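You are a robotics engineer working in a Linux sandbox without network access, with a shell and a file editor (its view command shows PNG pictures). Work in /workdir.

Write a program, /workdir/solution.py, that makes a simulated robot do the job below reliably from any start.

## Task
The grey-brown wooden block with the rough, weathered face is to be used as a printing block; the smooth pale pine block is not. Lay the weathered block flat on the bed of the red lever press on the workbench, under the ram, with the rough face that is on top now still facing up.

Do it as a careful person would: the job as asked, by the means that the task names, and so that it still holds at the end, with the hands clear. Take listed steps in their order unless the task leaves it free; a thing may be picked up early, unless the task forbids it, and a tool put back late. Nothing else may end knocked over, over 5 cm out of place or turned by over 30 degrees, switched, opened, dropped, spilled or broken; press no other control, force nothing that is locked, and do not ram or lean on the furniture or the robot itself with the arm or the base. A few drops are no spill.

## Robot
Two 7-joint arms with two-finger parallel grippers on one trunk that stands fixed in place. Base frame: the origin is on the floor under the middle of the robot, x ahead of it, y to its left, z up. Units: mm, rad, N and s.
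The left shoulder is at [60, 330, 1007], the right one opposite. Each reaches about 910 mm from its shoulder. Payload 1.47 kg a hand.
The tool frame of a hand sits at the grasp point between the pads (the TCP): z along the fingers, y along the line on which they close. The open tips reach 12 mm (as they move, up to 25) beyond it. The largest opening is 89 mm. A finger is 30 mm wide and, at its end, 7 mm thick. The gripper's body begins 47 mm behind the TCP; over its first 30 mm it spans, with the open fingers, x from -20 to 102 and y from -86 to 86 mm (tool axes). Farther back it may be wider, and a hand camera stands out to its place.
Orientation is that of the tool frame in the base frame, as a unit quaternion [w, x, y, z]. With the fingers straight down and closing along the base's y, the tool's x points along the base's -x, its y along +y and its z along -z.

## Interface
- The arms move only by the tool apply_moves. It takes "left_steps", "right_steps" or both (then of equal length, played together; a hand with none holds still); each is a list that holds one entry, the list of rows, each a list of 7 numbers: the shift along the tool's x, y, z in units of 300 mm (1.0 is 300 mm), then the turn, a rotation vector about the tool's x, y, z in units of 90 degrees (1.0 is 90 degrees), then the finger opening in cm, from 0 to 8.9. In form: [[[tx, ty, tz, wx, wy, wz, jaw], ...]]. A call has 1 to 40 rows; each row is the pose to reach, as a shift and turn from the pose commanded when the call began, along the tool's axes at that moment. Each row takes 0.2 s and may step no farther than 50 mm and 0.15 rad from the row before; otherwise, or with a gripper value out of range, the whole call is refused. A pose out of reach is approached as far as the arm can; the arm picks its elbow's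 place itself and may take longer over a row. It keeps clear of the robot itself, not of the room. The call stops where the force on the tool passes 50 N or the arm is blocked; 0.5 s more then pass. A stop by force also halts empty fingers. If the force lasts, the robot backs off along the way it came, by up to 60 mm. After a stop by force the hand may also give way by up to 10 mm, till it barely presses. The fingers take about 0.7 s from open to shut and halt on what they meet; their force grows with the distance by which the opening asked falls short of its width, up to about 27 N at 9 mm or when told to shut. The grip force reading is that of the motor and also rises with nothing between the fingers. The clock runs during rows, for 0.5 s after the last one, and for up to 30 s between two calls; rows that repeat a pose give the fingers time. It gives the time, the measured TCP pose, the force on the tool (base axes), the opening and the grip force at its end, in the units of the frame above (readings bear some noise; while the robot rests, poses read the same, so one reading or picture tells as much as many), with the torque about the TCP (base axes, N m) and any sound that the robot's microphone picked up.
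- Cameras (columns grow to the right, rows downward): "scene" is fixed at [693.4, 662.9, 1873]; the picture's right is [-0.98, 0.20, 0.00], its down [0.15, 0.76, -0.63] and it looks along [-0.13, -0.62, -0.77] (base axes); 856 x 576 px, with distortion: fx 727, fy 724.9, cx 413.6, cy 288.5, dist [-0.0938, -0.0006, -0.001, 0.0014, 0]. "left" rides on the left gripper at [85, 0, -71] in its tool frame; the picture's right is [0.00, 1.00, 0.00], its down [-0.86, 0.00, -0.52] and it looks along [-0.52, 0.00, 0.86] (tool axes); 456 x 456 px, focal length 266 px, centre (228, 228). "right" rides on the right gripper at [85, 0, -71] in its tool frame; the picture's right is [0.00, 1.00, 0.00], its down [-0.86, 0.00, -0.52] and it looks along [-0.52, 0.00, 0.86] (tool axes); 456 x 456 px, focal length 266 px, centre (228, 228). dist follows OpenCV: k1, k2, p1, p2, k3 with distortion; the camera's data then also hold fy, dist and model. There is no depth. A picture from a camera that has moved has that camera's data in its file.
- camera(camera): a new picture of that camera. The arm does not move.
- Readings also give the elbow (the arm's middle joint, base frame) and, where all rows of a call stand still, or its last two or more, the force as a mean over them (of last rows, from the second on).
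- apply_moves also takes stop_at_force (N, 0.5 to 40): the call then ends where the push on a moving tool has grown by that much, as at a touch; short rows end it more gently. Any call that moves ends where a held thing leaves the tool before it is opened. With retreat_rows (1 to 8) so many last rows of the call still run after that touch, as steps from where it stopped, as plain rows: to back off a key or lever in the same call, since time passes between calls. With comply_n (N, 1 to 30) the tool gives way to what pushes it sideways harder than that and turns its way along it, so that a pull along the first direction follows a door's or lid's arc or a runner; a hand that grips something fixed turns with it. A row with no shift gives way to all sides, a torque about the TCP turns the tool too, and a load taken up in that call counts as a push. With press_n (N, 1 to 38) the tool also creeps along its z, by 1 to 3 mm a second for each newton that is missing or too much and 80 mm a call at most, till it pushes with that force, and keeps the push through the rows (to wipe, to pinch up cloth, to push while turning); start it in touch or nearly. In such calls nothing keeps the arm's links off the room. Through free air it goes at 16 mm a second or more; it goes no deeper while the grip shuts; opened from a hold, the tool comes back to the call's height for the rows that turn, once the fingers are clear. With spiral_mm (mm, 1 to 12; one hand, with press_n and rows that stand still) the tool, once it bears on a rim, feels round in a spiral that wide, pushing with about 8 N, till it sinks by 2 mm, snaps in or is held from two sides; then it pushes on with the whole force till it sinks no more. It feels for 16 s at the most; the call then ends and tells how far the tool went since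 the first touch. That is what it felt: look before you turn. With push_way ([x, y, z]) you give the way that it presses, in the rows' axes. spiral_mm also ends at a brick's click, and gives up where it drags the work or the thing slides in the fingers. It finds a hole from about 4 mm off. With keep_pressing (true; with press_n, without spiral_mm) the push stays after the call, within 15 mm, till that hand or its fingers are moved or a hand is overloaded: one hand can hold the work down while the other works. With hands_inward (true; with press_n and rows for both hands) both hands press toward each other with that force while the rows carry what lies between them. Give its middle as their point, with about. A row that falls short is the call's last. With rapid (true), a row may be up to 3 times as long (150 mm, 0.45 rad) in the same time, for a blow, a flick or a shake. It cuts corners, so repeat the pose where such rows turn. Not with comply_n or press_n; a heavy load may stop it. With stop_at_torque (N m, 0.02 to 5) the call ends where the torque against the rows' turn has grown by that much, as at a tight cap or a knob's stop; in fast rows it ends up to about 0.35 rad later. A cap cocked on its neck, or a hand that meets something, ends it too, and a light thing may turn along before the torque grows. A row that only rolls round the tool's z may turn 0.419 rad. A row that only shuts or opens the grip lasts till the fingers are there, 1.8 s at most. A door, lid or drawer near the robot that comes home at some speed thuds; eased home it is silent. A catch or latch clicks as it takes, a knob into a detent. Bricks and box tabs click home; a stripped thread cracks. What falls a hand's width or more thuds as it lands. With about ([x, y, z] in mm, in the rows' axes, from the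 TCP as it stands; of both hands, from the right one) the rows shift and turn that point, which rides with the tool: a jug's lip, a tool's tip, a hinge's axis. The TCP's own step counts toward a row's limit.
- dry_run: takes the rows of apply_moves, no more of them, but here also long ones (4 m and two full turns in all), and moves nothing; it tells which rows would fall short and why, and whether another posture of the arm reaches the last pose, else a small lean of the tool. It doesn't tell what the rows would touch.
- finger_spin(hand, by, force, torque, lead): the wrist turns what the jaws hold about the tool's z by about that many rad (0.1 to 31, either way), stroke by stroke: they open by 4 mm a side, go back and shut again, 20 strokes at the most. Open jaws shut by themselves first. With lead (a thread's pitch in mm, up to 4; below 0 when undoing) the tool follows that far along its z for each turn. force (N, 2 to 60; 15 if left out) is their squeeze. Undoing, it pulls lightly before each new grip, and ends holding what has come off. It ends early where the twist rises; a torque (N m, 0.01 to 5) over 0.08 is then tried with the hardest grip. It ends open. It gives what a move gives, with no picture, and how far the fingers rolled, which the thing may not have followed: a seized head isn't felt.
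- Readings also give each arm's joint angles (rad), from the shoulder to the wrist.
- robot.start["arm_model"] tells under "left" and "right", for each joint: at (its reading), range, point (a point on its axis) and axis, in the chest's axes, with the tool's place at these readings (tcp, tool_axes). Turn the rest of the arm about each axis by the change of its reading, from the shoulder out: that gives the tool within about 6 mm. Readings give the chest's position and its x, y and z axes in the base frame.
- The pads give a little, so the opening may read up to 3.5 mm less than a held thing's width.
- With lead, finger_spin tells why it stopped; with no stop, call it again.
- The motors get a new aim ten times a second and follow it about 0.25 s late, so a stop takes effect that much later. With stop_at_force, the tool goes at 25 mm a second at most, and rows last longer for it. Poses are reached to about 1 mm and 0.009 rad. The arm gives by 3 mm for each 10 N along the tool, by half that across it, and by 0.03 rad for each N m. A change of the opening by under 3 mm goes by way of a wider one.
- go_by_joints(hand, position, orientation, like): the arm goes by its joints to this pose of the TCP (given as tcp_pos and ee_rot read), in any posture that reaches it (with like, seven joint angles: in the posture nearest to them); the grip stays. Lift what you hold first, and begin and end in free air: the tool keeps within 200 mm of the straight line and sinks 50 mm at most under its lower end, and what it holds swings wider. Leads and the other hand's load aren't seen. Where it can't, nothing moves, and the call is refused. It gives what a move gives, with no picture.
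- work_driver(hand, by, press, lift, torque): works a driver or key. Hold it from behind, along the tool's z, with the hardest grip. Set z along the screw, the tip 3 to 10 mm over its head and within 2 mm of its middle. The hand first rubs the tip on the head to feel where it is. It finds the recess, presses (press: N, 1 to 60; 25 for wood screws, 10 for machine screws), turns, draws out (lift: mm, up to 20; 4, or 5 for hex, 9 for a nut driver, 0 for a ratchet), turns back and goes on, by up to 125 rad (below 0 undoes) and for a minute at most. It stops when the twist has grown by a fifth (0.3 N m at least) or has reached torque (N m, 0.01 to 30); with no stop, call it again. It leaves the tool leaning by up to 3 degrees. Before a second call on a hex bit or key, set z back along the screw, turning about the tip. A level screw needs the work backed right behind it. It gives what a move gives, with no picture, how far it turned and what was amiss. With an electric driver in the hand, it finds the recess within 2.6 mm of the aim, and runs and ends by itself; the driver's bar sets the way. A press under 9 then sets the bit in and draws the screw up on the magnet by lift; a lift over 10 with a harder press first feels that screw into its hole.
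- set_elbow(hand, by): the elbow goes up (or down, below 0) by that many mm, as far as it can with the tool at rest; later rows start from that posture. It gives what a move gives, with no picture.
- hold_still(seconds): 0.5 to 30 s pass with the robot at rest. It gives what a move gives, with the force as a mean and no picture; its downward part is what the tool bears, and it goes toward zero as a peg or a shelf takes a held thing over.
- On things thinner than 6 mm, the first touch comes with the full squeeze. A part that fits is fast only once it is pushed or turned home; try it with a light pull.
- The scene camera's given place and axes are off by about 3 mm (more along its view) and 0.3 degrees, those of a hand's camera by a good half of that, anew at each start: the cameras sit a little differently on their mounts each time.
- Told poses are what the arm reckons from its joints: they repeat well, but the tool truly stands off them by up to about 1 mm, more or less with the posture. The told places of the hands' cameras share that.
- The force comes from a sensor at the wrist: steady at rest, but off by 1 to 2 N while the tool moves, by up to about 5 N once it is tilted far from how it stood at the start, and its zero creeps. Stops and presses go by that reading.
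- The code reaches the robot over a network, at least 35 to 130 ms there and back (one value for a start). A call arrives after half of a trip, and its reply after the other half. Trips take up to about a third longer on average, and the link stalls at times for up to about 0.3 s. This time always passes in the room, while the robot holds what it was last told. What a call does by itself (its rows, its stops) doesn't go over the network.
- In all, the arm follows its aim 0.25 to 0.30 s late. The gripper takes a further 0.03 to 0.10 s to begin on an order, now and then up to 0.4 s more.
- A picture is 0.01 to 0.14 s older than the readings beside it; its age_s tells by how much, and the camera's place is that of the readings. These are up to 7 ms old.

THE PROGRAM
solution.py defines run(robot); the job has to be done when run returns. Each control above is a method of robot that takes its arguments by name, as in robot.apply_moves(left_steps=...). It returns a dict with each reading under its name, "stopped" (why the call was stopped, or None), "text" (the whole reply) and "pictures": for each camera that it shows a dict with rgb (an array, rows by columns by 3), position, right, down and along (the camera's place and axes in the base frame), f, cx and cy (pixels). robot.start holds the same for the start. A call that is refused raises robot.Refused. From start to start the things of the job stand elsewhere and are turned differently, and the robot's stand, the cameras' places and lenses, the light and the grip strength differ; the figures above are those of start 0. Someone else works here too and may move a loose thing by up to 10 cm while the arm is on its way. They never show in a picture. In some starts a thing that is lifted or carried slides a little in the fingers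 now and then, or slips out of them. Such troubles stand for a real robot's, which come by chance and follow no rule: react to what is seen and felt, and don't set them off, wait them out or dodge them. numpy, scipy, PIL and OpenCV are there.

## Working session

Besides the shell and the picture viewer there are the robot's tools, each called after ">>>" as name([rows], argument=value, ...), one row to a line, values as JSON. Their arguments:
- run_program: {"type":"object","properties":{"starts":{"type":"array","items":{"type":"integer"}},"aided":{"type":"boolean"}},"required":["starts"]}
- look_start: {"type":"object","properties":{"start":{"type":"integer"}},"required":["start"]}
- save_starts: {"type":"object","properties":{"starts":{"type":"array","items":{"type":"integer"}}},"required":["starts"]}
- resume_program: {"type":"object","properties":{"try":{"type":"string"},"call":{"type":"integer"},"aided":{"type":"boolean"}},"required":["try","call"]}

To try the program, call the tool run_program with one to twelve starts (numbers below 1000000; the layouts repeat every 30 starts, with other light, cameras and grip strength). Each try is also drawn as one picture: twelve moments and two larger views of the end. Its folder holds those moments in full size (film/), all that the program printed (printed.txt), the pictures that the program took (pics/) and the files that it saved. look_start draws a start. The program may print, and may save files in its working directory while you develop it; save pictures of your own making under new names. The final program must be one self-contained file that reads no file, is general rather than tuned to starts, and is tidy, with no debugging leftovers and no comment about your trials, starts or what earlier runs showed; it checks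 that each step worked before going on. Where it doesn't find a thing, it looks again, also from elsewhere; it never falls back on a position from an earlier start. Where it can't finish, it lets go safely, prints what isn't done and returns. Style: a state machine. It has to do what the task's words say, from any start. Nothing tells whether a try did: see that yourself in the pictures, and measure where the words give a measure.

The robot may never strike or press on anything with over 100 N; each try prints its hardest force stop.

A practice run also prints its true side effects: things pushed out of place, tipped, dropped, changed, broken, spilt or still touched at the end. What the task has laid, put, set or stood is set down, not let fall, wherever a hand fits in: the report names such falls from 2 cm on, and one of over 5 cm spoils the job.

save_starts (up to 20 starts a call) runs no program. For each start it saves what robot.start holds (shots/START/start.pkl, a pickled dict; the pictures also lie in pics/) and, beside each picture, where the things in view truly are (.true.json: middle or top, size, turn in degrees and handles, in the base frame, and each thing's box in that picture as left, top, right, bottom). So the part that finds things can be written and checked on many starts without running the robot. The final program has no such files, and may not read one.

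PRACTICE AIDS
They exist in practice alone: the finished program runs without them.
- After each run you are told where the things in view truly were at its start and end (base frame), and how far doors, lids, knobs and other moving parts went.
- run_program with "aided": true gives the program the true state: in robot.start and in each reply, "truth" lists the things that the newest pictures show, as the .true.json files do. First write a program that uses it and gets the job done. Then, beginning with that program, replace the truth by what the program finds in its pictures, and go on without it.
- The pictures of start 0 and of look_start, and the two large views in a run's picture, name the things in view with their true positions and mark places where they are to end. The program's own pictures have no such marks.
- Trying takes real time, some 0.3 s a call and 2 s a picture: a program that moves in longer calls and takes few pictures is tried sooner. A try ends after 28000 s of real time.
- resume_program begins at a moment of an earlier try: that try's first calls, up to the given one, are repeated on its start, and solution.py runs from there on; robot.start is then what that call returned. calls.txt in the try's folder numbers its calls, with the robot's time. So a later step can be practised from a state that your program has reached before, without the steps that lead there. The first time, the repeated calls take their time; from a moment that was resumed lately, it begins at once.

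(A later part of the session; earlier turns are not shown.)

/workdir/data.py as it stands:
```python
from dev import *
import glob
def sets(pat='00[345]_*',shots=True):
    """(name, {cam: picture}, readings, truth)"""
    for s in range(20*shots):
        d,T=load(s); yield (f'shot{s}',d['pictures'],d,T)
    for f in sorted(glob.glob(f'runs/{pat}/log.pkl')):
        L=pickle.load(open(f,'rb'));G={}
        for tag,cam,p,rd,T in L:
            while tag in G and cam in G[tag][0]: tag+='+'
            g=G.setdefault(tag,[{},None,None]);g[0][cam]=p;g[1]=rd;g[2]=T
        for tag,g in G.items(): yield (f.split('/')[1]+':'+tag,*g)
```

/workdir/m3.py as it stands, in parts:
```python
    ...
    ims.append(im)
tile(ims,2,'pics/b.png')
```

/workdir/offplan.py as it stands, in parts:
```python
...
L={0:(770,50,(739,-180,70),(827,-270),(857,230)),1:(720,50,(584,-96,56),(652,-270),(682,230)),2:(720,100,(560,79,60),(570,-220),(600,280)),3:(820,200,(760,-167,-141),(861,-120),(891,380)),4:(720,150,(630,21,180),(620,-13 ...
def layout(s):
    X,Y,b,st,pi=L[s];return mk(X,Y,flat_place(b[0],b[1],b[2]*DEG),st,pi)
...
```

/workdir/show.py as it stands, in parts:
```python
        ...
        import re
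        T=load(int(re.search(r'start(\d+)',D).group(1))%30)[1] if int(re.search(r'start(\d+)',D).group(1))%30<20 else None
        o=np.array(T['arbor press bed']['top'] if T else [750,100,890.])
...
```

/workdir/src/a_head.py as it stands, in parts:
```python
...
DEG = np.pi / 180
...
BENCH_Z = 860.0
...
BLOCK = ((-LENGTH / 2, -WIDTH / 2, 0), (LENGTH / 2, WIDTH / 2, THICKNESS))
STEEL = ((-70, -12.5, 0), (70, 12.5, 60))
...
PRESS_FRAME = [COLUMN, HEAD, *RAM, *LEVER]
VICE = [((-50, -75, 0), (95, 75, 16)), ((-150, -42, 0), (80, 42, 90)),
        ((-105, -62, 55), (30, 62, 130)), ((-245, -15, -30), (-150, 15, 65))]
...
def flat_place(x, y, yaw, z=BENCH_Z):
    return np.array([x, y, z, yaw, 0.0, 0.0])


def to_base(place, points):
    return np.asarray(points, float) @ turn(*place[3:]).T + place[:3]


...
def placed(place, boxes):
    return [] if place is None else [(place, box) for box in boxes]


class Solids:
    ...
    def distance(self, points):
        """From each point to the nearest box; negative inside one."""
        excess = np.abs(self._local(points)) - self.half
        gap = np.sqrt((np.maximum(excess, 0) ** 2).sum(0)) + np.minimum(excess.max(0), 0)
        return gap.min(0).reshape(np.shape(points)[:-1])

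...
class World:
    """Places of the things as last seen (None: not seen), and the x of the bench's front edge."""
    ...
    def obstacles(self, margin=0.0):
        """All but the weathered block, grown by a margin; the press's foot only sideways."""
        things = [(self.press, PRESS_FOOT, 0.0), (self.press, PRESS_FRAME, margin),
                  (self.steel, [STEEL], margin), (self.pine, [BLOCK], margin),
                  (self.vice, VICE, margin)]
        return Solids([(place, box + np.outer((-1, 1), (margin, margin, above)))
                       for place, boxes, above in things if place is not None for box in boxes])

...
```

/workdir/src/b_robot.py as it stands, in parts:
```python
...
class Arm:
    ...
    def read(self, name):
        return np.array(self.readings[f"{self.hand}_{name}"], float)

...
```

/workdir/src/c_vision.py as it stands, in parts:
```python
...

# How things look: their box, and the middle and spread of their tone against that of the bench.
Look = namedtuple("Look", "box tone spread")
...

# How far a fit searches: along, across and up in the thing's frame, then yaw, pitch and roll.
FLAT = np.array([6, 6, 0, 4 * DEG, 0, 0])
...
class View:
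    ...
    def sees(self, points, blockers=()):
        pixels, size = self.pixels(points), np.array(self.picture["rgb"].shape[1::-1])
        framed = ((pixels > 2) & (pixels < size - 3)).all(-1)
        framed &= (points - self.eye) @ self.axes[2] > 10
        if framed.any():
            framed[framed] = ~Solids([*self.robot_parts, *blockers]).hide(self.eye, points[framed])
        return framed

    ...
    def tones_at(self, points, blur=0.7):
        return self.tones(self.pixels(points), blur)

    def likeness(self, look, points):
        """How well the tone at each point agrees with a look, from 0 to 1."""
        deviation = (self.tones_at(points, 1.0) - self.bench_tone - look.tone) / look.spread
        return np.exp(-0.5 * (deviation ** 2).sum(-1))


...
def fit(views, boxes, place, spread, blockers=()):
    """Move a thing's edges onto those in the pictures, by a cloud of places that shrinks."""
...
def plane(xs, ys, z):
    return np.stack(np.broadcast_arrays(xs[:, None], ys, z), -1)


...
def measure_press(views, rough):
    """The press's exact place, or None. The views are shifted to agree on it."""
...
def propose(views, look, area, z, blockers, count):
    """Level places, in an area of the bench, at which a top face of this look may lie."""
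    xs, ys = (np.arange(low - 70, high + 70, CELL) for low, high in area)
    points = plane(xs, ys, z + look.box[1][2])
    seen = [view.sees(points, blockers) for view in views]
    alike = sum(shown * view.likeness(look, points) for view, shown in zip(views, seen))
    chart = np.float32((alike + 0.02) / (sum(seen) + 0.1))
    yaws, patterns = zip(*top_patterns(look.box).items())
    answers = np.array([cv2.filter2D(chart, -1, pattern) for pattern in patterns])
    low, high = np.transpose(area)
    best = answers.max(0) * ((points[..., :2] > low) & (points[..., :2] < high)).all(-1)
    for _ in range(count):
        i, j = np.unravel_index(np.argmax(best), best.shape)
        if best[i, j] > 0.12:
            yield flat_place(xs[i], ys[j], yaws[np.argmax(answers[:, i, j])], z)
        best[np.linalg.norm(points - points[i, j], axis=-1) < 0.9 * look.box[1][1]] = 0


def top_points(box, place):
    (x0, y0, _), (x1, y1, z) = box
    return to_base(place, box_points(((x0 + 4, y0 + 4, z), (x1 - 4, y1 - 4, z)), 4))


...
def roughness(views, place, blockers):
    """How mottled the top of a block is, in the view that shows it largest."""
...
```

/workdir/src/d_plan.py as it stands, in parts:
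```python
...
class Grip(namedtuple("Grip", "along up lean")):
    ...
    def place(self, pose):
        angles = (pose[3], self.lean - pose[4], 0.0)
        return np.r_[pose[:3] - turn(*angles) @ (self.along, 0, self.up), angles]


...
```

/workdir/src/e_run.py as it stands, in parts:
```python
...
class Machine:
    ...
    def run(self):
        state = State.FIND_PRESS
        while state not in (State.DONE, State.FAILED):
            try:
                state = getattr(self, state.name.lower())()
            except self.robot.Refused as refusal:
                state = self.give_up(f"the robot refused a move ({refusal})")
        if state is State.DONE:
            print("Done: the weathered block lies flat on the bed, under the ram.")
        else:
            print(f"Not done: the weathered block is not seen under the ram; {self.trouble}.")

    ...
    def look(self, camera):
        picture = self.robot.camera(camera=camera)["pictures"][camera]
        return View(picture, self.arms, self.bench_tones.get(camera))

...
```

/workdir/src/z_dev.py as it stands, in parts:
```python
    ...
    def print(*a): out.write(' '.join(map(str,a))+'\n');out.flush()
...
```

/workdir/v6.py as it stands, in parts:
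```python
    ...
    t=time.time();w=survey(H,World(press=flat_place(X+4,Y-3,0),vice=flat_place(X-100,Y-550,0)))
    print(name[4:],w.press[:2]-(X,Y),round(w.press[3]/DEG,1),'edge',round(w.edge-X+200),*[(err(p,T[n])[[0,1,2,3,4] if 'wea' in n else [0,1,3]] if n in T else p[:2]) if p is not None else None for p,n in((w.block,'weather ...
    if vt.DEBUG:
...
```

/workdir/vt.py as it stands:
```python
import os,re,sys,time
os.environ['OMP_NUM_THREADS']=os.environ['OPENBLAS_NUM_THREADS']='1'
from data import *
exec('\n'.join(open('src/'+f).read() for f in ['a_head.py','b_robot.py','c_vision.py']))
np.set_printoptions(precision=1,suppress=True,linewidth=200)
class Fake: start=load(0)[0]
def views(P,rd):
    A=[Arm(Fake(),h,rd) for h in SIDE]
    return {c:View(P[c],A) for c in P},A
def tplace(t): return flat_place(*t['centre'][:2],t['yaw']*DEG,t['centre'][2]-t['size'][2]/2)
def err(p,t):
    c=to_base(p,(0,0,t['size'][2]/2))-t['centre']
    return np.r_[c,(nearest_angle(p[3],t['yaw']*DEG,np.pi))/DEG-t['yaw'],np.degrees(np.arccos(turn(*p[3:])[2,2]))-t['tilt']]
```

```bash
cd /workdir && cat >> vt.py <<'E'

DEBUG=False
_best_fit=best_fit
def best_fit(views, look, fits, blockers):
    if DEBUG:
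        print('    look',look.tone)
        for found in fits:
            top = top_points(look.box, found.place)
            alike = np.concatenate([view.likeness(look, top)[view.sees(top, blockers)] for view in views])
            print('      ',found.place[:3],found.place[3:]/DEG,f'sup {found.support:.2f} sharp {found.sharpness:.2f} like {alike.mean() if len(alike) else 0:.2f} vis {len(alike)/len(top):.2f} rough {roughness(views, found.place, blockers):.3f}')
    return _best_fit(views, look, fits, blockers)
E
python v6.py '0[01][18]_*' '(42|47|48|71|72|78):survey3$' -d | grep -v '^   .*like 0.0' | awk '/look/{p=($0~/-0.45/)} p||/survey/'
```

```text
    look (-0.45, -0.21, -0.34)
start42:survey3 [-3.1 -0.9] -0.1 edge -2 [-2.9 -0.9  0.   0.3  0. ] None [-2.5 -1.8  0.4] 0.029 0.008
    look (-0.45, -0.21, -0.34)
start47:survey3 [-1.1 -1.6] 0.0 edge -2 [-0.4 -1.3  0.  -0.2  0. ] None [810.5 328.5] 0.029 0.006
    look (-0.45, -0.21, -0.34)
start48:survey3 [-2.1 -0.3] 0.3 edge -1 [-1.   0.7  0.  -0.2  0. ] None [857.  278.5] 0.023 0.006
    look (-0.45, -0.21, -0.34)
       [ 845.2 -218.6  860. ] [99.6  0.   0. ] sup 0.83 sharp 1.42 like 0.24 vis 2.00 rough 0.018
start71:survey3 [-2.4  0.6] 0.2 edge -7 [-2.2  0.3  0.  -0.9  0. ] None [873.9 280.5] 0.024 0.006
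    look (-0.45, -0.21, -0.34)
       [ 567.  -217.7  860. ] [98.1  0.   0. ] sup 0.38 sharp 1.51 like 0.42 vis 1.00 rough 0.020
start72:survey3 [1.8 3.3] 0.4 edge 3 [3.2 3.4 0.  0.4 0. ] None [2.5 0.4 0.7] 0.033 0.009
    look (-0.45, -0.21, -0.34)
start78:survey3 [-4.2  3. ] 0.1 edge -5 [-3.3  3.1  0.  -0.1  0. ] None [855.8 283.6] 0.027 0.006
```

View /workdir/pics/a.png

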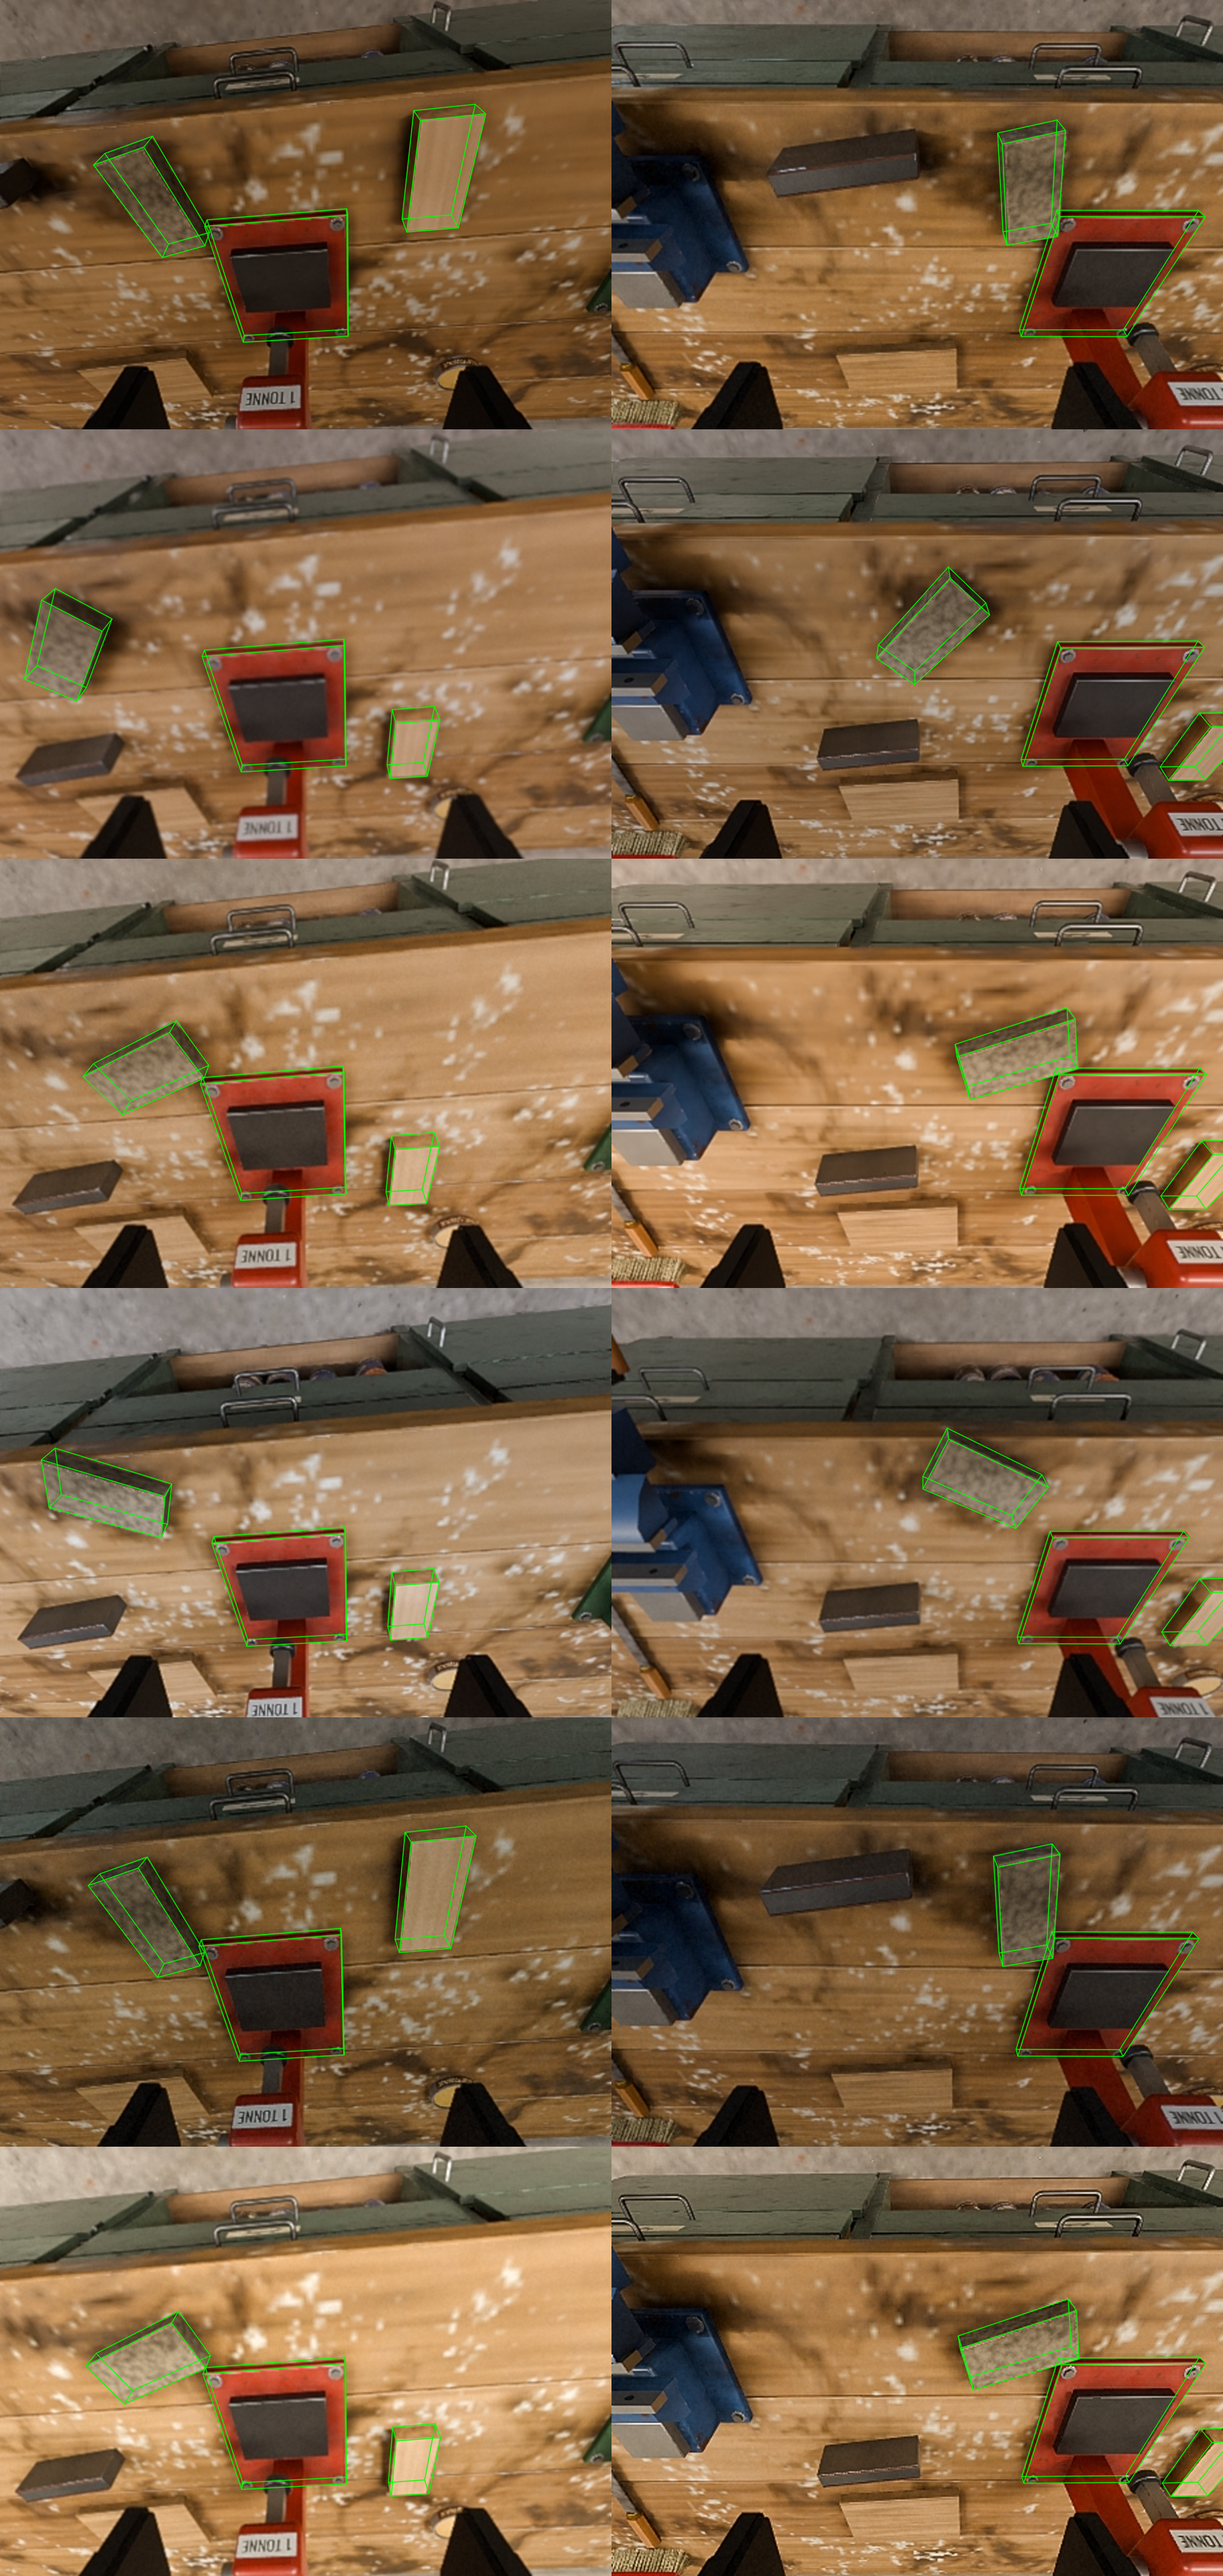

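```bash
cd /workdir && cat > v8.py <<'E'
from vt import *
from offplan import layout
R={'steel':[],'wea':[],'pine':[],'steelside':[]}
for pat in ('00[6-9]_*','01*'):
  for name,P,rd,T in sets(pat,False):
    if 'survey' not in name or 'left' not in P or 'right' not in P: continue
    s=int(re.search(r'start(\d+)',name)[1]);L=layout(s%30);x,y=L.press[:2]
    V,A=views(P,rd)
    bench = plane(x + np.arange(-170, 200, 12.0), y + np.arange(-450, 400, 12.0), BENCH_Z)
    for c,v in V.items():
        bt=np.median(v.tones_at(bench)[v.sees(bench)],0)
        for k,p,b in (('steel',L.steel,STEEL),('wea',tplace(T['weathered block']),BLOCK),('pine',L.pine,BLOCK)):
            if k=='wea' and T['weathered block']['tilt']>3: continue
            if k=='pine':
                if 'pine offcut' not in T: continue
                p=tplace(T['pine offcut'])
            top=top_points(b,p);sh=v.sees(top,placed(L.press,PRESS_FRAME))
            if sh.mean()>.6: R[k].append(np.median(v.tones_at(top,1.0)[sh],0)-bt)
np.set_printoptions(precision=3)
import matplotlib;matplotlib.use('Agg');import matplotlib.pyplot as plt
f,ax=plt.subplots(1,3,figsize=(15,5))
for k,v in R.items():
    if not v: continue
    v=np.array(v);print(k,len(v));print(np.percentile(v,[0,5,50,95,100],axis=0).T)
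    for a,(i,j) in zip(ax,((0,1),(0,2),(1,2))): a.plot(v[:,i],v[:,j],'.',label=k)
ax[0].legend();plt.tight_layout();plt.savefig('pics/b.png',dpi=70)
E
python v8.py
```

```text
Traceback (most recent call last):
  File "/workdir/v8.py", line 20, in <module>
    import matplotlib;matplotlib.use('Agg');import matplotlib.pyplot as plt
    ^^^^^^^^^^^^^^^^^
ModuleNotFoundError: No module named 'matplotlib'
```

```bash
cd /workdir && python - <<'E'
s=open('v8.py').read()
s=s[:s.index('import matplotlib')]+'''
im=np.full((400,1200,3),255,np.uint8);rng=[(-1.6,.8),(-.45,.05),(-.7,.05)]
for (k,v),col in zip(R.items(),((255,0,0),(0,140,0),(0,120,255),(0,0,0))):
    if not v: continue
    v=np.array(v);print(k,len(v));print(np.percentile(v,[0,5,50,95,100],axis=0).T)
    for a,(i,j) in enumerate(((0,1),(0,2),(1,2))):
        for t in v: cv2.circle(im,(int(400*a+400*(t[i]-rng[i][0])/np.ptp(rng[i])),int(400-400*(t[j]-rng[j][0])/np.ptp(rng[j]))),2,col,-1)
cv2.imwrite('pics/b.png',im)
'''
open('v8.py','w').write(s)
E
python v8.py
```

```text
steel 340
[[-0.65  -0.553 -0.42  -0.314 -0.067]
 [-0.251 -0.24  -0.188 -0.051 -0.015]
 [-0.435 -0.398 -0.306 -0.163 -0.067]]
wea 411
[[-0.122 -0.002  0.101  0.202  0.276]
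 [-0.183 -0.175 -0.157 -0.128 -0.108]
 [-0.281 -0.254 -0.204 -0.145 -0.12 ]]
pine 294
[[ 0.211  0.246  0.375  0.48   0.527]
 [-0.127 -0.119 -0.092 -0.06  -0.051]
 [-0.255 -0.23  -0.162 -0.09  -0.086]]
```

View /workdir/pics/b.png

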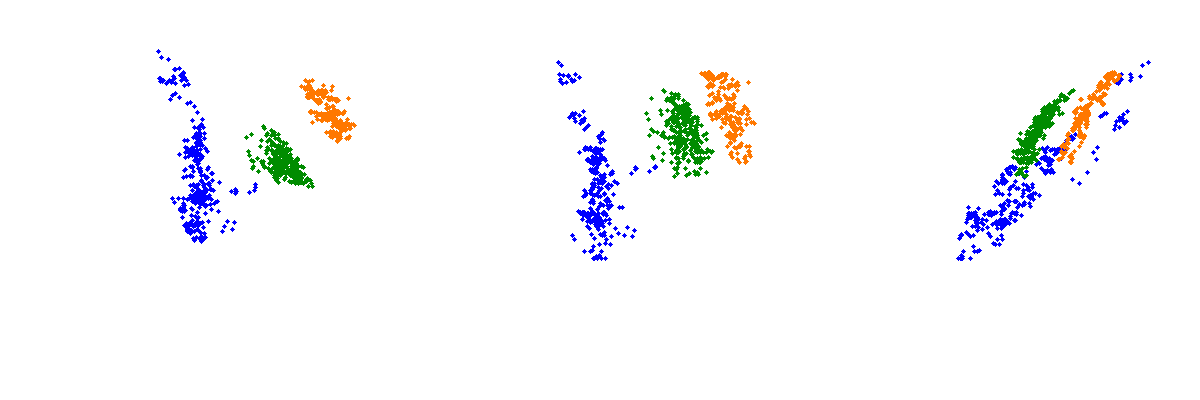

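```bash
cd /workdir && cat > v9.py <<'E'
# steel detection over all logged surveys
import vt
from vt import *
from offplan import layout
from multiprocessing import Pool
look=Look(STEEL,*eval(sys.argv[1]))
S=[];seen=set()
for pat in ('00[6-9]_*','01*'):
  for name,P,rd,T in sets(pat,False):
    if 'survey' not in name or 'left' not in P or 'right' not in P: continue
    k=name.split(':')[0];n=sum(a[0].startswith(k+':') for a in S)
    if n<2 or ('010' in k and n<4): S.append((name,P,rd,T))
def one(i):
    name,P,rd,T=S[i]
    s=int(re.search(r'start(\d+)',name)[1]);L=layout(s%30);x,y=L.press[:2]
    V,A=views(P,rd);H=[V['left'],V['right']];press=measure_press(H,L.press)
    bench = plane(x + np.arange(-170, 200, 12.0), y + np.arange(-450, 400, 12.0), BENCH_Z)
    for v in H: v.bench_tone=np.median(v.tones_at(bench)[v.sees(bench)],0)
    blockers = placed(press, PRESS_FRAME) + placed(L.vice, VICE[:2]);fixtures = World(press=press, vice=L.vice).obstacles()
    g=propose(H, look, ((x-200, x + 260), (y - 560, y + 400)), BENCH_Z,blockers + placed(press, [((-75, -70, 0), (125, 70, 62))]), 5)
    out=[]
    for k,q in enumerate(g):
        f=fit(H,[STEEL],q,FLAT,blockers)
        if fixtures.distance(to_base(f.place, (0, 0, 7))) <= 0: continue
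        top=top_points(STEEL,f.place);al=np.concatenate([v.likeness(look, top)[v.sees(top, blockers)] for v in H])
        a=al.mean() if len(al) else 0
        out.append((round(float(f.sharpness*np.sqrt(a*f.support)),2),k,round(float(np.linalg.norm((f.place-L.steel)[:2]))),round(float(f.support),2),round(float(a),2)))
    return name,sorted(out,reverse=True)
with Pool(2) as p: R=p.map(one,range(len(S)))
bad=0
for name,o in R:
    ok=o and o[0][2]<9
    wrong=[x for x in o if x[2]>=9]
    if not ok or o[0][3]<.5 or o[0][4]<.4 or o[0][1]>1 or (wrong and wrong[0][0]>.75*o[0][0]): print(name,'' if ok else 'BAD',o[:3])
    bad+=not ok
print(len(R),bad)
E
time python v9.py '((-0.45,-0.17,-0.29),(0.25,0.11,0.15))'
```

```text
006_start30:survey2  [(1.22, 4, 5, 0.85, 0.78), (1.22, 3, 5, 0.85, 0.78), (1.22, 2, 5, 0.85, 0.78)]
006_start30:survey10  [(1.19, 3, 4, 0.83, 0.79), (1.19, 1, 4, 0.83, 0.79), (1.18, 2, 4, 0.81, 0.79)]
006_start32:survey2  [(1.1, 4, 3, 0.79, 0.74), (1.1, 3, 3, 0.79, 0.74), (1.1, 2, 3, 0.79, 0.74)]
006_start32:survey10  [(1.15, 4, 2, 0.83, 0.79), (1.15, 3, 2, 0.83, 0.79), (1.15, 2, 2, 0.83, 0.79)]
006_start35:survey2  [(1.07, 3, 1, 0.7, 0.72), (1.07, 2, 1, 0.7, 0.72), (1.07, 1, 1, 0.7, 0.72)]
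006_start35:survey7  [(1.19, 4, 2, 0.82, 0.74), (1.19, 2, 2, 0.82, 0.74), (1.19, 1, 2, 0.82, 0.74)]
006_start37:survey2  [(1.16, 4, 2, 0.81, 0.71), (1.16, 3, 2, 0.81, 0.71), (1.16, 2, 2, 0.81, 0.71)]
006_start37:survey7  [(1.13, 4, 2, 0.79, 0.7), (1.13, 1, 2, 0.79, 0.7), (1.12, 3, 2, 0.78, 0.7)]
006_start40:survey2  [(1.13, 4, 2, 0.85, 0.69), (1.13, 3, 2, 0.85, 0.69), (1.13, 2, 2, 0.85, 0.69)]
006_start40:survey10  [(1.17, 4, 2, 0.86, 0.74), (1.17, 3, 2, 0.86, 0.74), (1.17, 2, 2, 0.86, 0.74)]
006_start43:survey2  [(1.03, 4, 2, 0.67, 0.73), (1.03, 3, 2, 0.67, 0.72), (1.03, 2, 2, 0.67, 0.72)]
006_start43:survey6  [(1.09, 4, 2, 0.76, 0.75), (1.0, 3, 2, 0.65, 0.73), (1.0, 2, 2, 0.65, 0.73)]
007_start124:survey3  [(1.14, 3, 3, 0.76, 0.71), (1.12, 4, 3, 0.73, 0.71), (1.12, 2, 3, 0.73, 0.71)]
007_start124:survey11  [(1.22, 3, 2, 0.8, 0.75), (1.22, 2, 2, 0.8, 0.75), (1.22, 1, 2, 0.8, 0.75)]
007_start31:survey7  [(1.14, 4, 3, 0.81, 0.77), (1.14, 3, 3, 0.81, 0.77), (1.14, 2, 3, 0.81, 0.77)]
007_start33:survey3  [(1.29, 4, 1, 0.91, 0.81), (1.29, 3, 2, 0.91, 0.81), (1.29, 2, 1, 0.91, 0.81)]
007_start33:survey11  [(1.25, 2, 1, 0.87, 0.79), (1.25, 1, 1, 0.87, 0.79), (1.25, 0, 1, 0.87, 0.79)]
007_start34:survey3  [(0.98, 4, 3, 0.73, 0.59), (0.98, 3, 3, 0.73, 0.59), (0.98, 1, 3, 0.73, 0.59)]
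007_start34:survey9  [(1.04, 4, 3, 0.83, 0.58), (1.04, 2, 3, 0.83, 0.58), (1.04, 1, 3, 0.83, 0.58)]
007_start36:survey3  [(1.17, 2, 3, 0.77, 0.77), (1.16, 4, 3, 0.75, 0.77), (1.15, 3, 3, 0.75, 0.77)]
007_start36:survey11  [(1.25, 4, 3, 0.85, 0.78), (1.25, 3, 4, 0.85, 0.78), (1.25, 2, 4, 0.85, 0.78)]
007_start4:survey3  [(1.08, 4, 4, 0.68, 0.71), (1.08, 3, 4, 0.68, 0.71), (1.08, 2, 4, 0.68, 0.71)]
007_start4:survey7  [(1.1, 2, 3, 0.71, 0.71), (1.1, 0, 3, 0.71, 0.71), (1.08, 4, 3, 0.68, 0.71)]
007_start64:survey3  [(1.13, 4, 2, 0.82, 0.77), (1.13, 3, 2, 0.82, 0.77), (1.13, 2, 2, 0.82, 0.77)]
007_start64:survey11  [(1.12, 3, 2, 0.78, 0.8), (1.12, 2, 2, 0.79, 0.8), (1.12, 1, 2, 0.79, 0.8)]
007_start94:survey3  [(1.1, 3, 2, 0.66, 0.72), (1.1, 2, 2, 0.66, 0.72), (1.1, 1, 2, 0.65, 0.72)]
007_start94:survey11  [(1.21, 3, 2, 0.77, 0.73), (1.21, 2, 2, 0.77, 0.73), (1.19, 1, 2, 0.73, 0.73)]
008_start38:survey3  [(1.03, 3, 3, 0.73, 0.6), (1.03, 2, 3, 0.73, 0.6), (1.03, 1, 3, 0.73, 0.6)]
008_start38:survey11  [(1.07, 4, 3, 0.71, 0.68), (1.07, 3, 3, 0.71, 0.68), (1.07, 2, 3, 0.71, 0.68)]
008_start39:survey3  [(1.28, 4, 1, 0.79, 0.72), (1.25, 3, 1, 0.75, 0.72), (1.25, 1, 1, 0.75, 0.72)]
008_start39:survey9  [(1.21, 4, 2, 0.76, 0.73), (1.21, 3, 2, 0.76, 0.73), (1.21, 2, 2, 0.76, 0.73)]
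008_start41:survey3  [(1.17, 4, 7, 0.81, 0.79), (1.17, 3, 7, 0.81, 0.79), (1.17, 2, 7, 0.81, 0.79)]
008_start41:survey11  [(1.25, 2, 6, 0.89, 0.81), (1.25, 1, 6, 0.89, 0.81), (1.23, 3, 6, 0.87, 0.8)]
008_start42:survey11  [(0.81, 4, 2, 0.59, 0.5), (0.81, 3, 2, 0.59, 0.5), (0.81, 1, 2, 0.59, 0.5)]
008_start44:survey3  [(0.99, 4, 2, 0.74, 0.72), (0.99, 0, 2, 0.74, 0.72), (0.74, 3, 2, 0.58, 0.68)]
008_start44:survey11  [(0.96, 4, 2, 0.69, 0.8), (0.96, 3, 2, 0.69, 0.8), (0.96, 2, 2, 0.69, 0.8)]
008_start45:survey3 BAD [(1.23, 2, 12, 0.9, 0.81), (1.21, 4, 12, 0.87, 0.81), (1.21, 3, 12, 0.87, 0.81)]
008_start45:survey11 BAD [(1.2, 2, 12, 0.85, 0.81), (1.18, 3, 12, 0.83, 0.81), (1.18, 1, 12, 0.83, 0.81)]
008_start46:survey3  [(1.05, 3, 1, 0.75, 0.67), (1.05, 2, 1, 0.75, 0.67), (1.05, 1, 1, 0.75, 0.67)]
008_start46:survey11  [(1.02, 3, 1, 0.67, 0.68), (1.02, 2, 1, 0.67, 0.68), (0.99, 1, 1, 0.64, 0.68)]
008_start47:survey3 BAD [(1.14, 4, 19, 0.81, 0.78), (1.14, 3, 19, 0.81, 0.78), (1.14, 2, 19, 0.81, 0.78)]
008_start47:survey9 BAD [(1.19, 4, 20, 0.89, 0.79), (1.15, 3, 19, 0.81, 0.79), (1.15, 2, 19, 0.81, 0.79)]
008_start48:survey3 BAD [(1.01, 4, 16, 0.84, 0.65), (1.01, 3, 16, 0.84, 0.65), (1.01, 2, 16, 0.84, 0.65)]
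008_start48:survey11 BAD [(1.06, 2, 17, 0.87, 0.65), (1.06, 1, 17, 0.87, 0.65), (1.05, 4, 17, 0.85, 0.65)]
008_start49:survey3  [(0.88, 4, 4, 0.56, 0.64), (0.88, 2, 4, 0.56, 0.64), (0.88, 1, 4, 0.56, 0.64)]
008_start49:survey11  [(0.89, 4, 4, 0.55, 0.66), (0.89, 1, 4, 0.55, 0.66), (0.88, 0, 4, 0.55, 0.66)]
009_start60:survey3  [(1.29, 4, 2, 0.92, 0.78), (1.29, 3, 2, 0.92, 0.78), (1.29, 2, 2, 0.92, 0.78)]
009_start60:survey11  [(1.24, 4, 1, 0.88, 0.78), (1.24, 3, 1, 0.88, 0.78), (1.24, 2, 1, 0.88, 0.78)]
009_start62:survey3  [(0.98, 4, 2, 0.62, 0.6), (0.95, 2, 2, 0.59, 0.6), (0.95, 1, 2, 0.59, 0.6)]
009_start62:survey11  [(0.81, 4, 3, 0.41, 0.63), (0.81, 3, 3, 0.41, 0.63), (0.81, 2, 3, 0.41, 0.63)]
009_start65:survey3  [(1.24, 4, 1, 0.89, 0.78), (1.24, 3, 1, 0.89, 0.78), (1.24, 2, 1, 0.89, 0.78)]
009_start65:survey8  [(1.21, 2, 1, 0.87, 0.79), (1.19, 3, 1, 0.85, 0.79), (1.18, 1, 1, 0.82, 0.79)]
009_start67:survey3  [(0.97, 4, 4, 0.79, 0.56), (0.49, 0, 30, 0.4, 0.63), (0.47, 1, 30, 0.37, 0.63)]
009_start67:survey8  [(0.96, 4, 4, 0.76, 0.62), (0.92, 1, 4, 0.71, 0.6), (0.45, 2, 29, 0.42, 0.61)]
009_start70:survey3  [(1.02, 4, 1, 0.74, 0.79), (1.02, 3, 1, 0.74, 0.79), (1.02, 1, 1, 0.74, 0.79)]
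009_start73:survey3  [(0.93, 4, 6, 0.65, 0.64), (0.93, 3, 5, 0.65, 0.64), (0.93, 2, 6, 0.65, 0.64)]
009_start73:survey7  [(0.89, 3, 6, 0.61, 0.66), (0.89, 2, 6, 0.61, 0.66), (0.89, 1, 6, 0.61, 0.66)]
010_start61:survey3  [(1.1, 4, 2, 0.77, 0.69), (1.09, 2, 2, 0.74, 0.7), (1.09, 1, 2, 0.74, 0.69)]
010_start61:survey3+  [(0.94, 2, 3, 0.72, 0.54), (0.94, 0, 3, 0.72, 0.54)]
010_start61:survey3++  [(0.93, 2, 2, 0.73, 0.62), (0.93, 1, 2, 0.73, 0.62), (0.92, 0, 2, 0.71, 0.62)]
010_start61:survey3+++  [(1.21, 4, 3, 0.82, 0.78), (1.17, 3, 3, 0.78, 0.78), (1.17, 2, 3, 0.78, 0.78)]
010_start63:survey3  [(1.23, 3, 4, 0.98, 0.75), (1.23, 2, 4, 0.98, 0.75), (1.23, 1, 4, 0.98, 0.75)]
010_start63:survey3+  [(1.09, 4, 3, 0.76, 0.71), (1.09, 3, 3, 0.76, 0.71), (1.09, 2, 3, 0.76, 0.71)]
010_start63:survey3++  [(1.25, 4, 3, 0.96, 0.79), (1.25, 3, 3, 0.96, 0.79), (1.25, 2, 3, 0.96, 0.79)]
010_start63:survey3+++  [(1.3, 4, 5, 0.92, 0.8), (1.3, 3, 5, 0.92, 0.8), (1.3, 2, 5, 0.92, 0.8)]
010_start68:survey3  [(0.9, 2, 3, 0.65, 0.56), (0.87, 4, 3, 0.62, 0.56), (0.87, 1, 3, 0.62, 0.56)]
010_start68:survey3+  [(0.94, 2, 2, 0.68, 0.53), (0.94, 1, 2, 0.68, 0.53), (0.94, 0, 2, 0.68, 0.53)]
010_start68:survey3++  [(0.69, 2, 1, 0.55, 0.44), (0.68, 4, 2, 0.55, 0.43), (0.68, 1, 1, 0.53, 0.44)]
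010_start68:survey3+++  [(0.92, 4, 4, 0.67, 0.62), (0.92, 2, 4, 0.67, 0.62), (0.92, 1, 4, 0.67, 0.62)]
011_start71:survey3  [(1.12, 4, 5, 0.83, 0.75), (1.12, 3, 5, 0.83, 0.75), (1.12, 2, 5, 0.83, 0.75)]
011_start71:survey7  [(1.12, 4, 5, 0.82, 0.76), (1.12, 3, 5, 0.82, 0.76), (1.12, 2, 5, 0.82, 0.76)]
011_start72:survey11  [(0.82, 4, 3, 0.64, 0.47), (0.82, 3, 2, 0.64, 0.47), (0.82, 2, 3, 0.64, 0.47)]
011_start78:survey3 BAD [(1.26, 4, 16, 0.96, 0.71), (1.26, 3, 16, 0.96, 0.71), (1.26, 2, 16, 0.96, 0.71)]
011_start78:survey11 BAD [(1.21, 4, 14, 0.87, 0.73), (1.21, 3, 14, 0.87, 0.73), (1.21, 2, 14, 0.87, 0.74)]
78 8
real	0m19.866s
user	0m37.063s
sys	0m1.077s
```

```bash
cd /workdir && python - <<'E'
p='src/c_vision.py';s=open(p).read()
old=s[s.index('# How things look'):s.index('# How far a fit searches')]
new='''# How things look: their box, the middle and spread of their tone against that of the bench, and
# the least support that they need. Polished steel takes on the colours and shadows around it.
Look = namedtuple("Look", "box tone spread support", defaults=[0.45])
BENCH_LOOK = Look(None, (0.0, 0.0, 0.0), (1.0, 0.1, 0.2))
WEATHERED_LOOK = Look(BLOCK, (0.05, -0.16, -0.2), (0.3, 0.055, 0.09))
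SHADED_LOOK = Look(BLOCK, (-0.3, -0.16, -0.21), (0.8, 0.06, 0.1))  # the same, under a hand
PINE_LOOK = Look(BLOCK, (0.37, -0.09, -0.17), (0.17, 0.05, 0.09))
STEEL_LOOK = Look(STEEL, (-0.5, -0.17, -0.29), (0.3, 0.11, 0.15), 0.3)

'''
s=s.replace(old,new)
old=s[s.index('    points = plane(xs, ys, z + look.box[1][2])'):s.index('    yaws, patterns = zip')]
new='''    chart = np.float32(1)
    for height in np.arange(look.box[1][2], 0, -45):  # a tall thing must show near its foot too
        points = plane(xs, ys, z + height)
        seen = [view.sees(points, blockers) for view in views]
        alike = sum(shown * view.likeness(look, points) for view, shown in zip(views, seen))
        chart = np.minimum(chart, np.float32((alike + 0.02) / (sum(seen) + 0.1)))
'''
s=s.replace(old,new)
s=s.replace("< 0.9 * look.box[1][1]] = 0","< 10 + look.box[1][1] / 2] = 0")
s=s.replace("[((-75, -70, 0), (125, 70, 62))]), 5)","[((-75, -70, 0), (125, 70, 62))]), 7)")
open(p,'w').write(s)
E
python - <<'E'
s=open('/workdir/v9.py').read()
s=s.replace("70, 62))]), 5)","70, 62))]), 7)").replace("L=layout(s%30);","L=layout(s%30);L.steel[0]+={15:12,17:20,18:18}.get(s%30,0)*FIX.get(s%30,1);")
s=s.replace("S=[];seen","FIX={15:int(sys.argv[2]) if len(sys.argv)>2 else 1};S=[];seen")
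s=s.replace("or o[0][1]>1","or min(x[1] for x in o if x[2]<9)>1")
open('/workdir/v9.py','w').write(s)
E
time python v9.py '((-0.5,-0.17,-0.29),(0.3,0.11,0.15))'
```

```text
006_start30:survey2  [(1.21, 2, 5, 0.85, 0.77), (1.21, 1, 5, 0.85, 0.77), (1.21, 0, 5, 0.85, 0.77)]
006_start43:survey2 BAD [(0.0, 6, 375, 0.0, 0.0), (0.0, 1, 374, 0.0, 0.0)]
006_start43:survey6 BAD [(0.19, 1, 24, 0.27, 0.23), (0.18, 0, 29, 0.2, 0.29), (0.17, 3, 36, 0.22, 0.27)]
007_start33:survey3  [(1.29, 2, 1, 0.91, 0.81), (1.29, 1, 1, 0.91, 0.81), (1.29, 0, 1, 0.91, 0.81)]
007_start64:survey11  [(1.11, 2, 2, 0.79, 0.79), (0.0, 3, 392, 0.0, 0.0), (0.0, 1, 392, 0.0, 0.0)]
007_start94:survey3 BAD [(0.07, 6, 375, 1.0, 0.01), (0.03, 1, 431, 0.45, 0.0), (0.02, 5, 380, 0.33, 0.0)]
007_start94:survey11 BAD [(0.01, 2, 419, 0.12, 0.0), (0.01, 1, 412, 0.17, 0.0), (0.0, 6, 419, 0.54, 0.0)]
008_start41:survey3  [(1.17, 2, 7, 0.81, 0.79), (1.17, 1, 7, 0.81, 0.79), (1.17, 0, 7, 0.81, 0.79)]
008_start41:survey11  [(1.29, 1, 7, 0.94, 0.82), (1.27, 2, 7, 0.92, 0.82), (1.22, 0, 6, 0.85, 0.8)]
008_start46:survey11 BAD [(0.01, 5, 493, 0.1, 0.0), (0.01, 1, 490, 0.17, 0.0), (0.0, 4, 452, 0.0, 0.0)]
008_start48:survey3 BAD [(0.02, 2, 384, 0.13, 0.0), (0.02, 0, 382, 0.26, 0.0), (0.0, 5, 346, 0.0, 0.0)]
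008_start48:survey11 BAD [(0.02, 5, 384, 0.24, 0.0), (0.01, 0, 359, 0.09, 0.01), (0.0, 4, 342, 0.0, 0.0)]
008_start49:survey3 BAD [(0.0, 6, 453, 0.0, 0.0), (0.0, 1, 442, 0.0, 0.0)]
008_start49:survey11 BAD [(0.17, 1, 200, 0.27, 0.25), (0.0, 5, 787, 0.0, 0.0)]
009_start62:survey11  [(0.82, 6, 3, 0.41, 0.64), (0.03, 0, 421, 0.37, 0.0)]
010_start63:survey3+  [(1.09, 2, 3, 0.76, 0.71), (1.09, 1, 3, 0.76, 0.71), (1.09, 0, 3, 0.76, 0.71)]
011_start71:survey3 BAD [(0.0, 4, 355, 0.0, 0.0), (0.0, 3, 345, 0.0, 0.0), (0.0, 1, 657, 0.33, 0.0)]
011_start72:survey11  [(0.83, 0, 2, 0.64, 0.48), (0.82, 2, 3, 0.63, 0.48), (0.8, 1, 3, 0.6, 0.48)]
011_start78:survey3 BAD [(0.0, 6, 336, 0.0, 0.0), (0.0, 1, 344, 0.0, 0.0)]
011_start78:survey11 BAD [(0.0, 2, 338, 0.0, 0.0)]
78 12
real	0m22.229s
user	0m41.755s
sys	0m1.487s
```

```bash
cd /workdir && python - <<'E'
p='src/c_vision.py';s=open(p).read()
old=s[s.index('    chart = np.float32(1)'):s.index('    yaws, patterns = zip')]
new='''    points = plane(xs, ys, z + look.box[1][2])
    seen = [view.sees(points, blockers) for view in views]
    alike = sum(shown * view.likeness(look, points) for view, shown in zip(views, seen))
    chart = np.float32((alike + 0.02) / (sum(seen) + 0.1))
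'''
s=s.replace(old,new)
open(p,'w').write(s)
s=open('/workdir/v9.py').read()
s=s.replace("FIX={15","exec(open('src/c_vision.py').read().replace('            yield flat_place(xs','            ANS.append(round(float(best[i,j]),2));yield flat_place(xs'));ANS=[]\nFIX={15")
s=s.replace("round(float(a),2)))","round(float(a),2),ANS[-1],(q-L.press)[:2].round().tolist()))").replace("x[2]>=9]","x[2]>=14]").replace("    if not ok or","    if not ok or max(x[5] for x in o if x[2]<9)<.3 or")
open('/workdir/v9.py','w').write(s)
E
time python v9.py '((-0.5,-0.17,-0.29),(0.3,0.11,0.15))';  python v9.py '((-0.45,-0.17,-0.29),(0.25,0.11,0.15))'
```

```text
008_start41:survey3  [(1.17, 2, 7, 0.81, 0.79, 0.52, [26.0, -330.0]), (1.17, 1, 7, 0.81, 0.79, 0.57, [18.0, -298.0]), (1.17, 0, 7, 0.81, 0.79, 0.66, [22.0, -314.0])]
009_start62:survey11  [(0.82, 2, 3, 0.41, 0.64, 0.38, [-158.0, -302.0]), (0.82, 1, 3, 0.41, 0.64, 0.38, [-150.0, -334.0]), (0.82, 0, 3, 0.41, 0.64, 0.46, [-154.0, -318.0])]
009_start67:survey3 BAD [(0.56, 4, 30, 0.44, 0.76, 0.39, [-82.0, -334.0]), (0.54, 0, 30, 0.4, 0.76, 0.54, [-90.0, -302.0]), (0.52, 1, 30, 0.37, 0.76, 0.51, [-86.0, -318.0])]
009_start67:survey8 BAD [(0.49, 6, 13, 0.4, 0.68, 0.38, [-70.0, -310.0]), (0.49, 5, 29, 0.42, 0.74, 0.38, [-82.0, -334.0]), (0.49, 0, 29, 0.42, 0.74, 0.52, [-90.0, -302.0])]
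010_start68:survey3  [(0.87, 2, 3, 0.62, 0.55, 0.38, [-102.0, -366.0]), (0.56, 0, 24, 0.55, 0.53, 0.41, [-122.0, -358.0]), (0.54, 5, 24, 0.51, 0.53, 0.34, [-118.0, -374.0])]
78 2
008_start41:survey3  [(1.17, 2, 7, 0.81, 0.79, 0.54, [26.0, -330.0]), (1.17, 1, 7, 0.81, 0.79, 0.58, [18.0, -298.0]), (1.17, 0, 7, 0.81, 0.79, 0.67, [22.0, -314.0])]
009_start62:survey11  [(0.81, 2, 3, 0.41, 0.63, 0.37, [-158.0, -302.0]), (0.81, 1, 3, 0.41, 0.63, 0.39, [-150.0, -334.0]), (0.81, 0, 3, 0.41, 0.63, 0.45, [-154.0, -318.0])]
009_start67:survey3  [(0.97, 3, 4, 0.79, 0.56, 0.36, [-62.0, -314.0]), (0.49, 4, 14, 0.45, 0.62, 0.36, [-78.0, -290.0]), (0.49, 0, 30, 0.4, 0.63, 0.43, [-90.0, -302.0])]
010_start63:survey3+  [(1.09, 2, 3, 0.76, 0.71, 0.48, [34.0, -338.0]), (1.09, 1, 3, 0.76, 0.71, 0.53, [30.0, -302.0]), (1.09, 0, 3, 0.76, 0.71, 0.59, [34.0, -318.0])]
78 0
real	0m23.930s
user	0m45.052s
sys	0m1.004s
```

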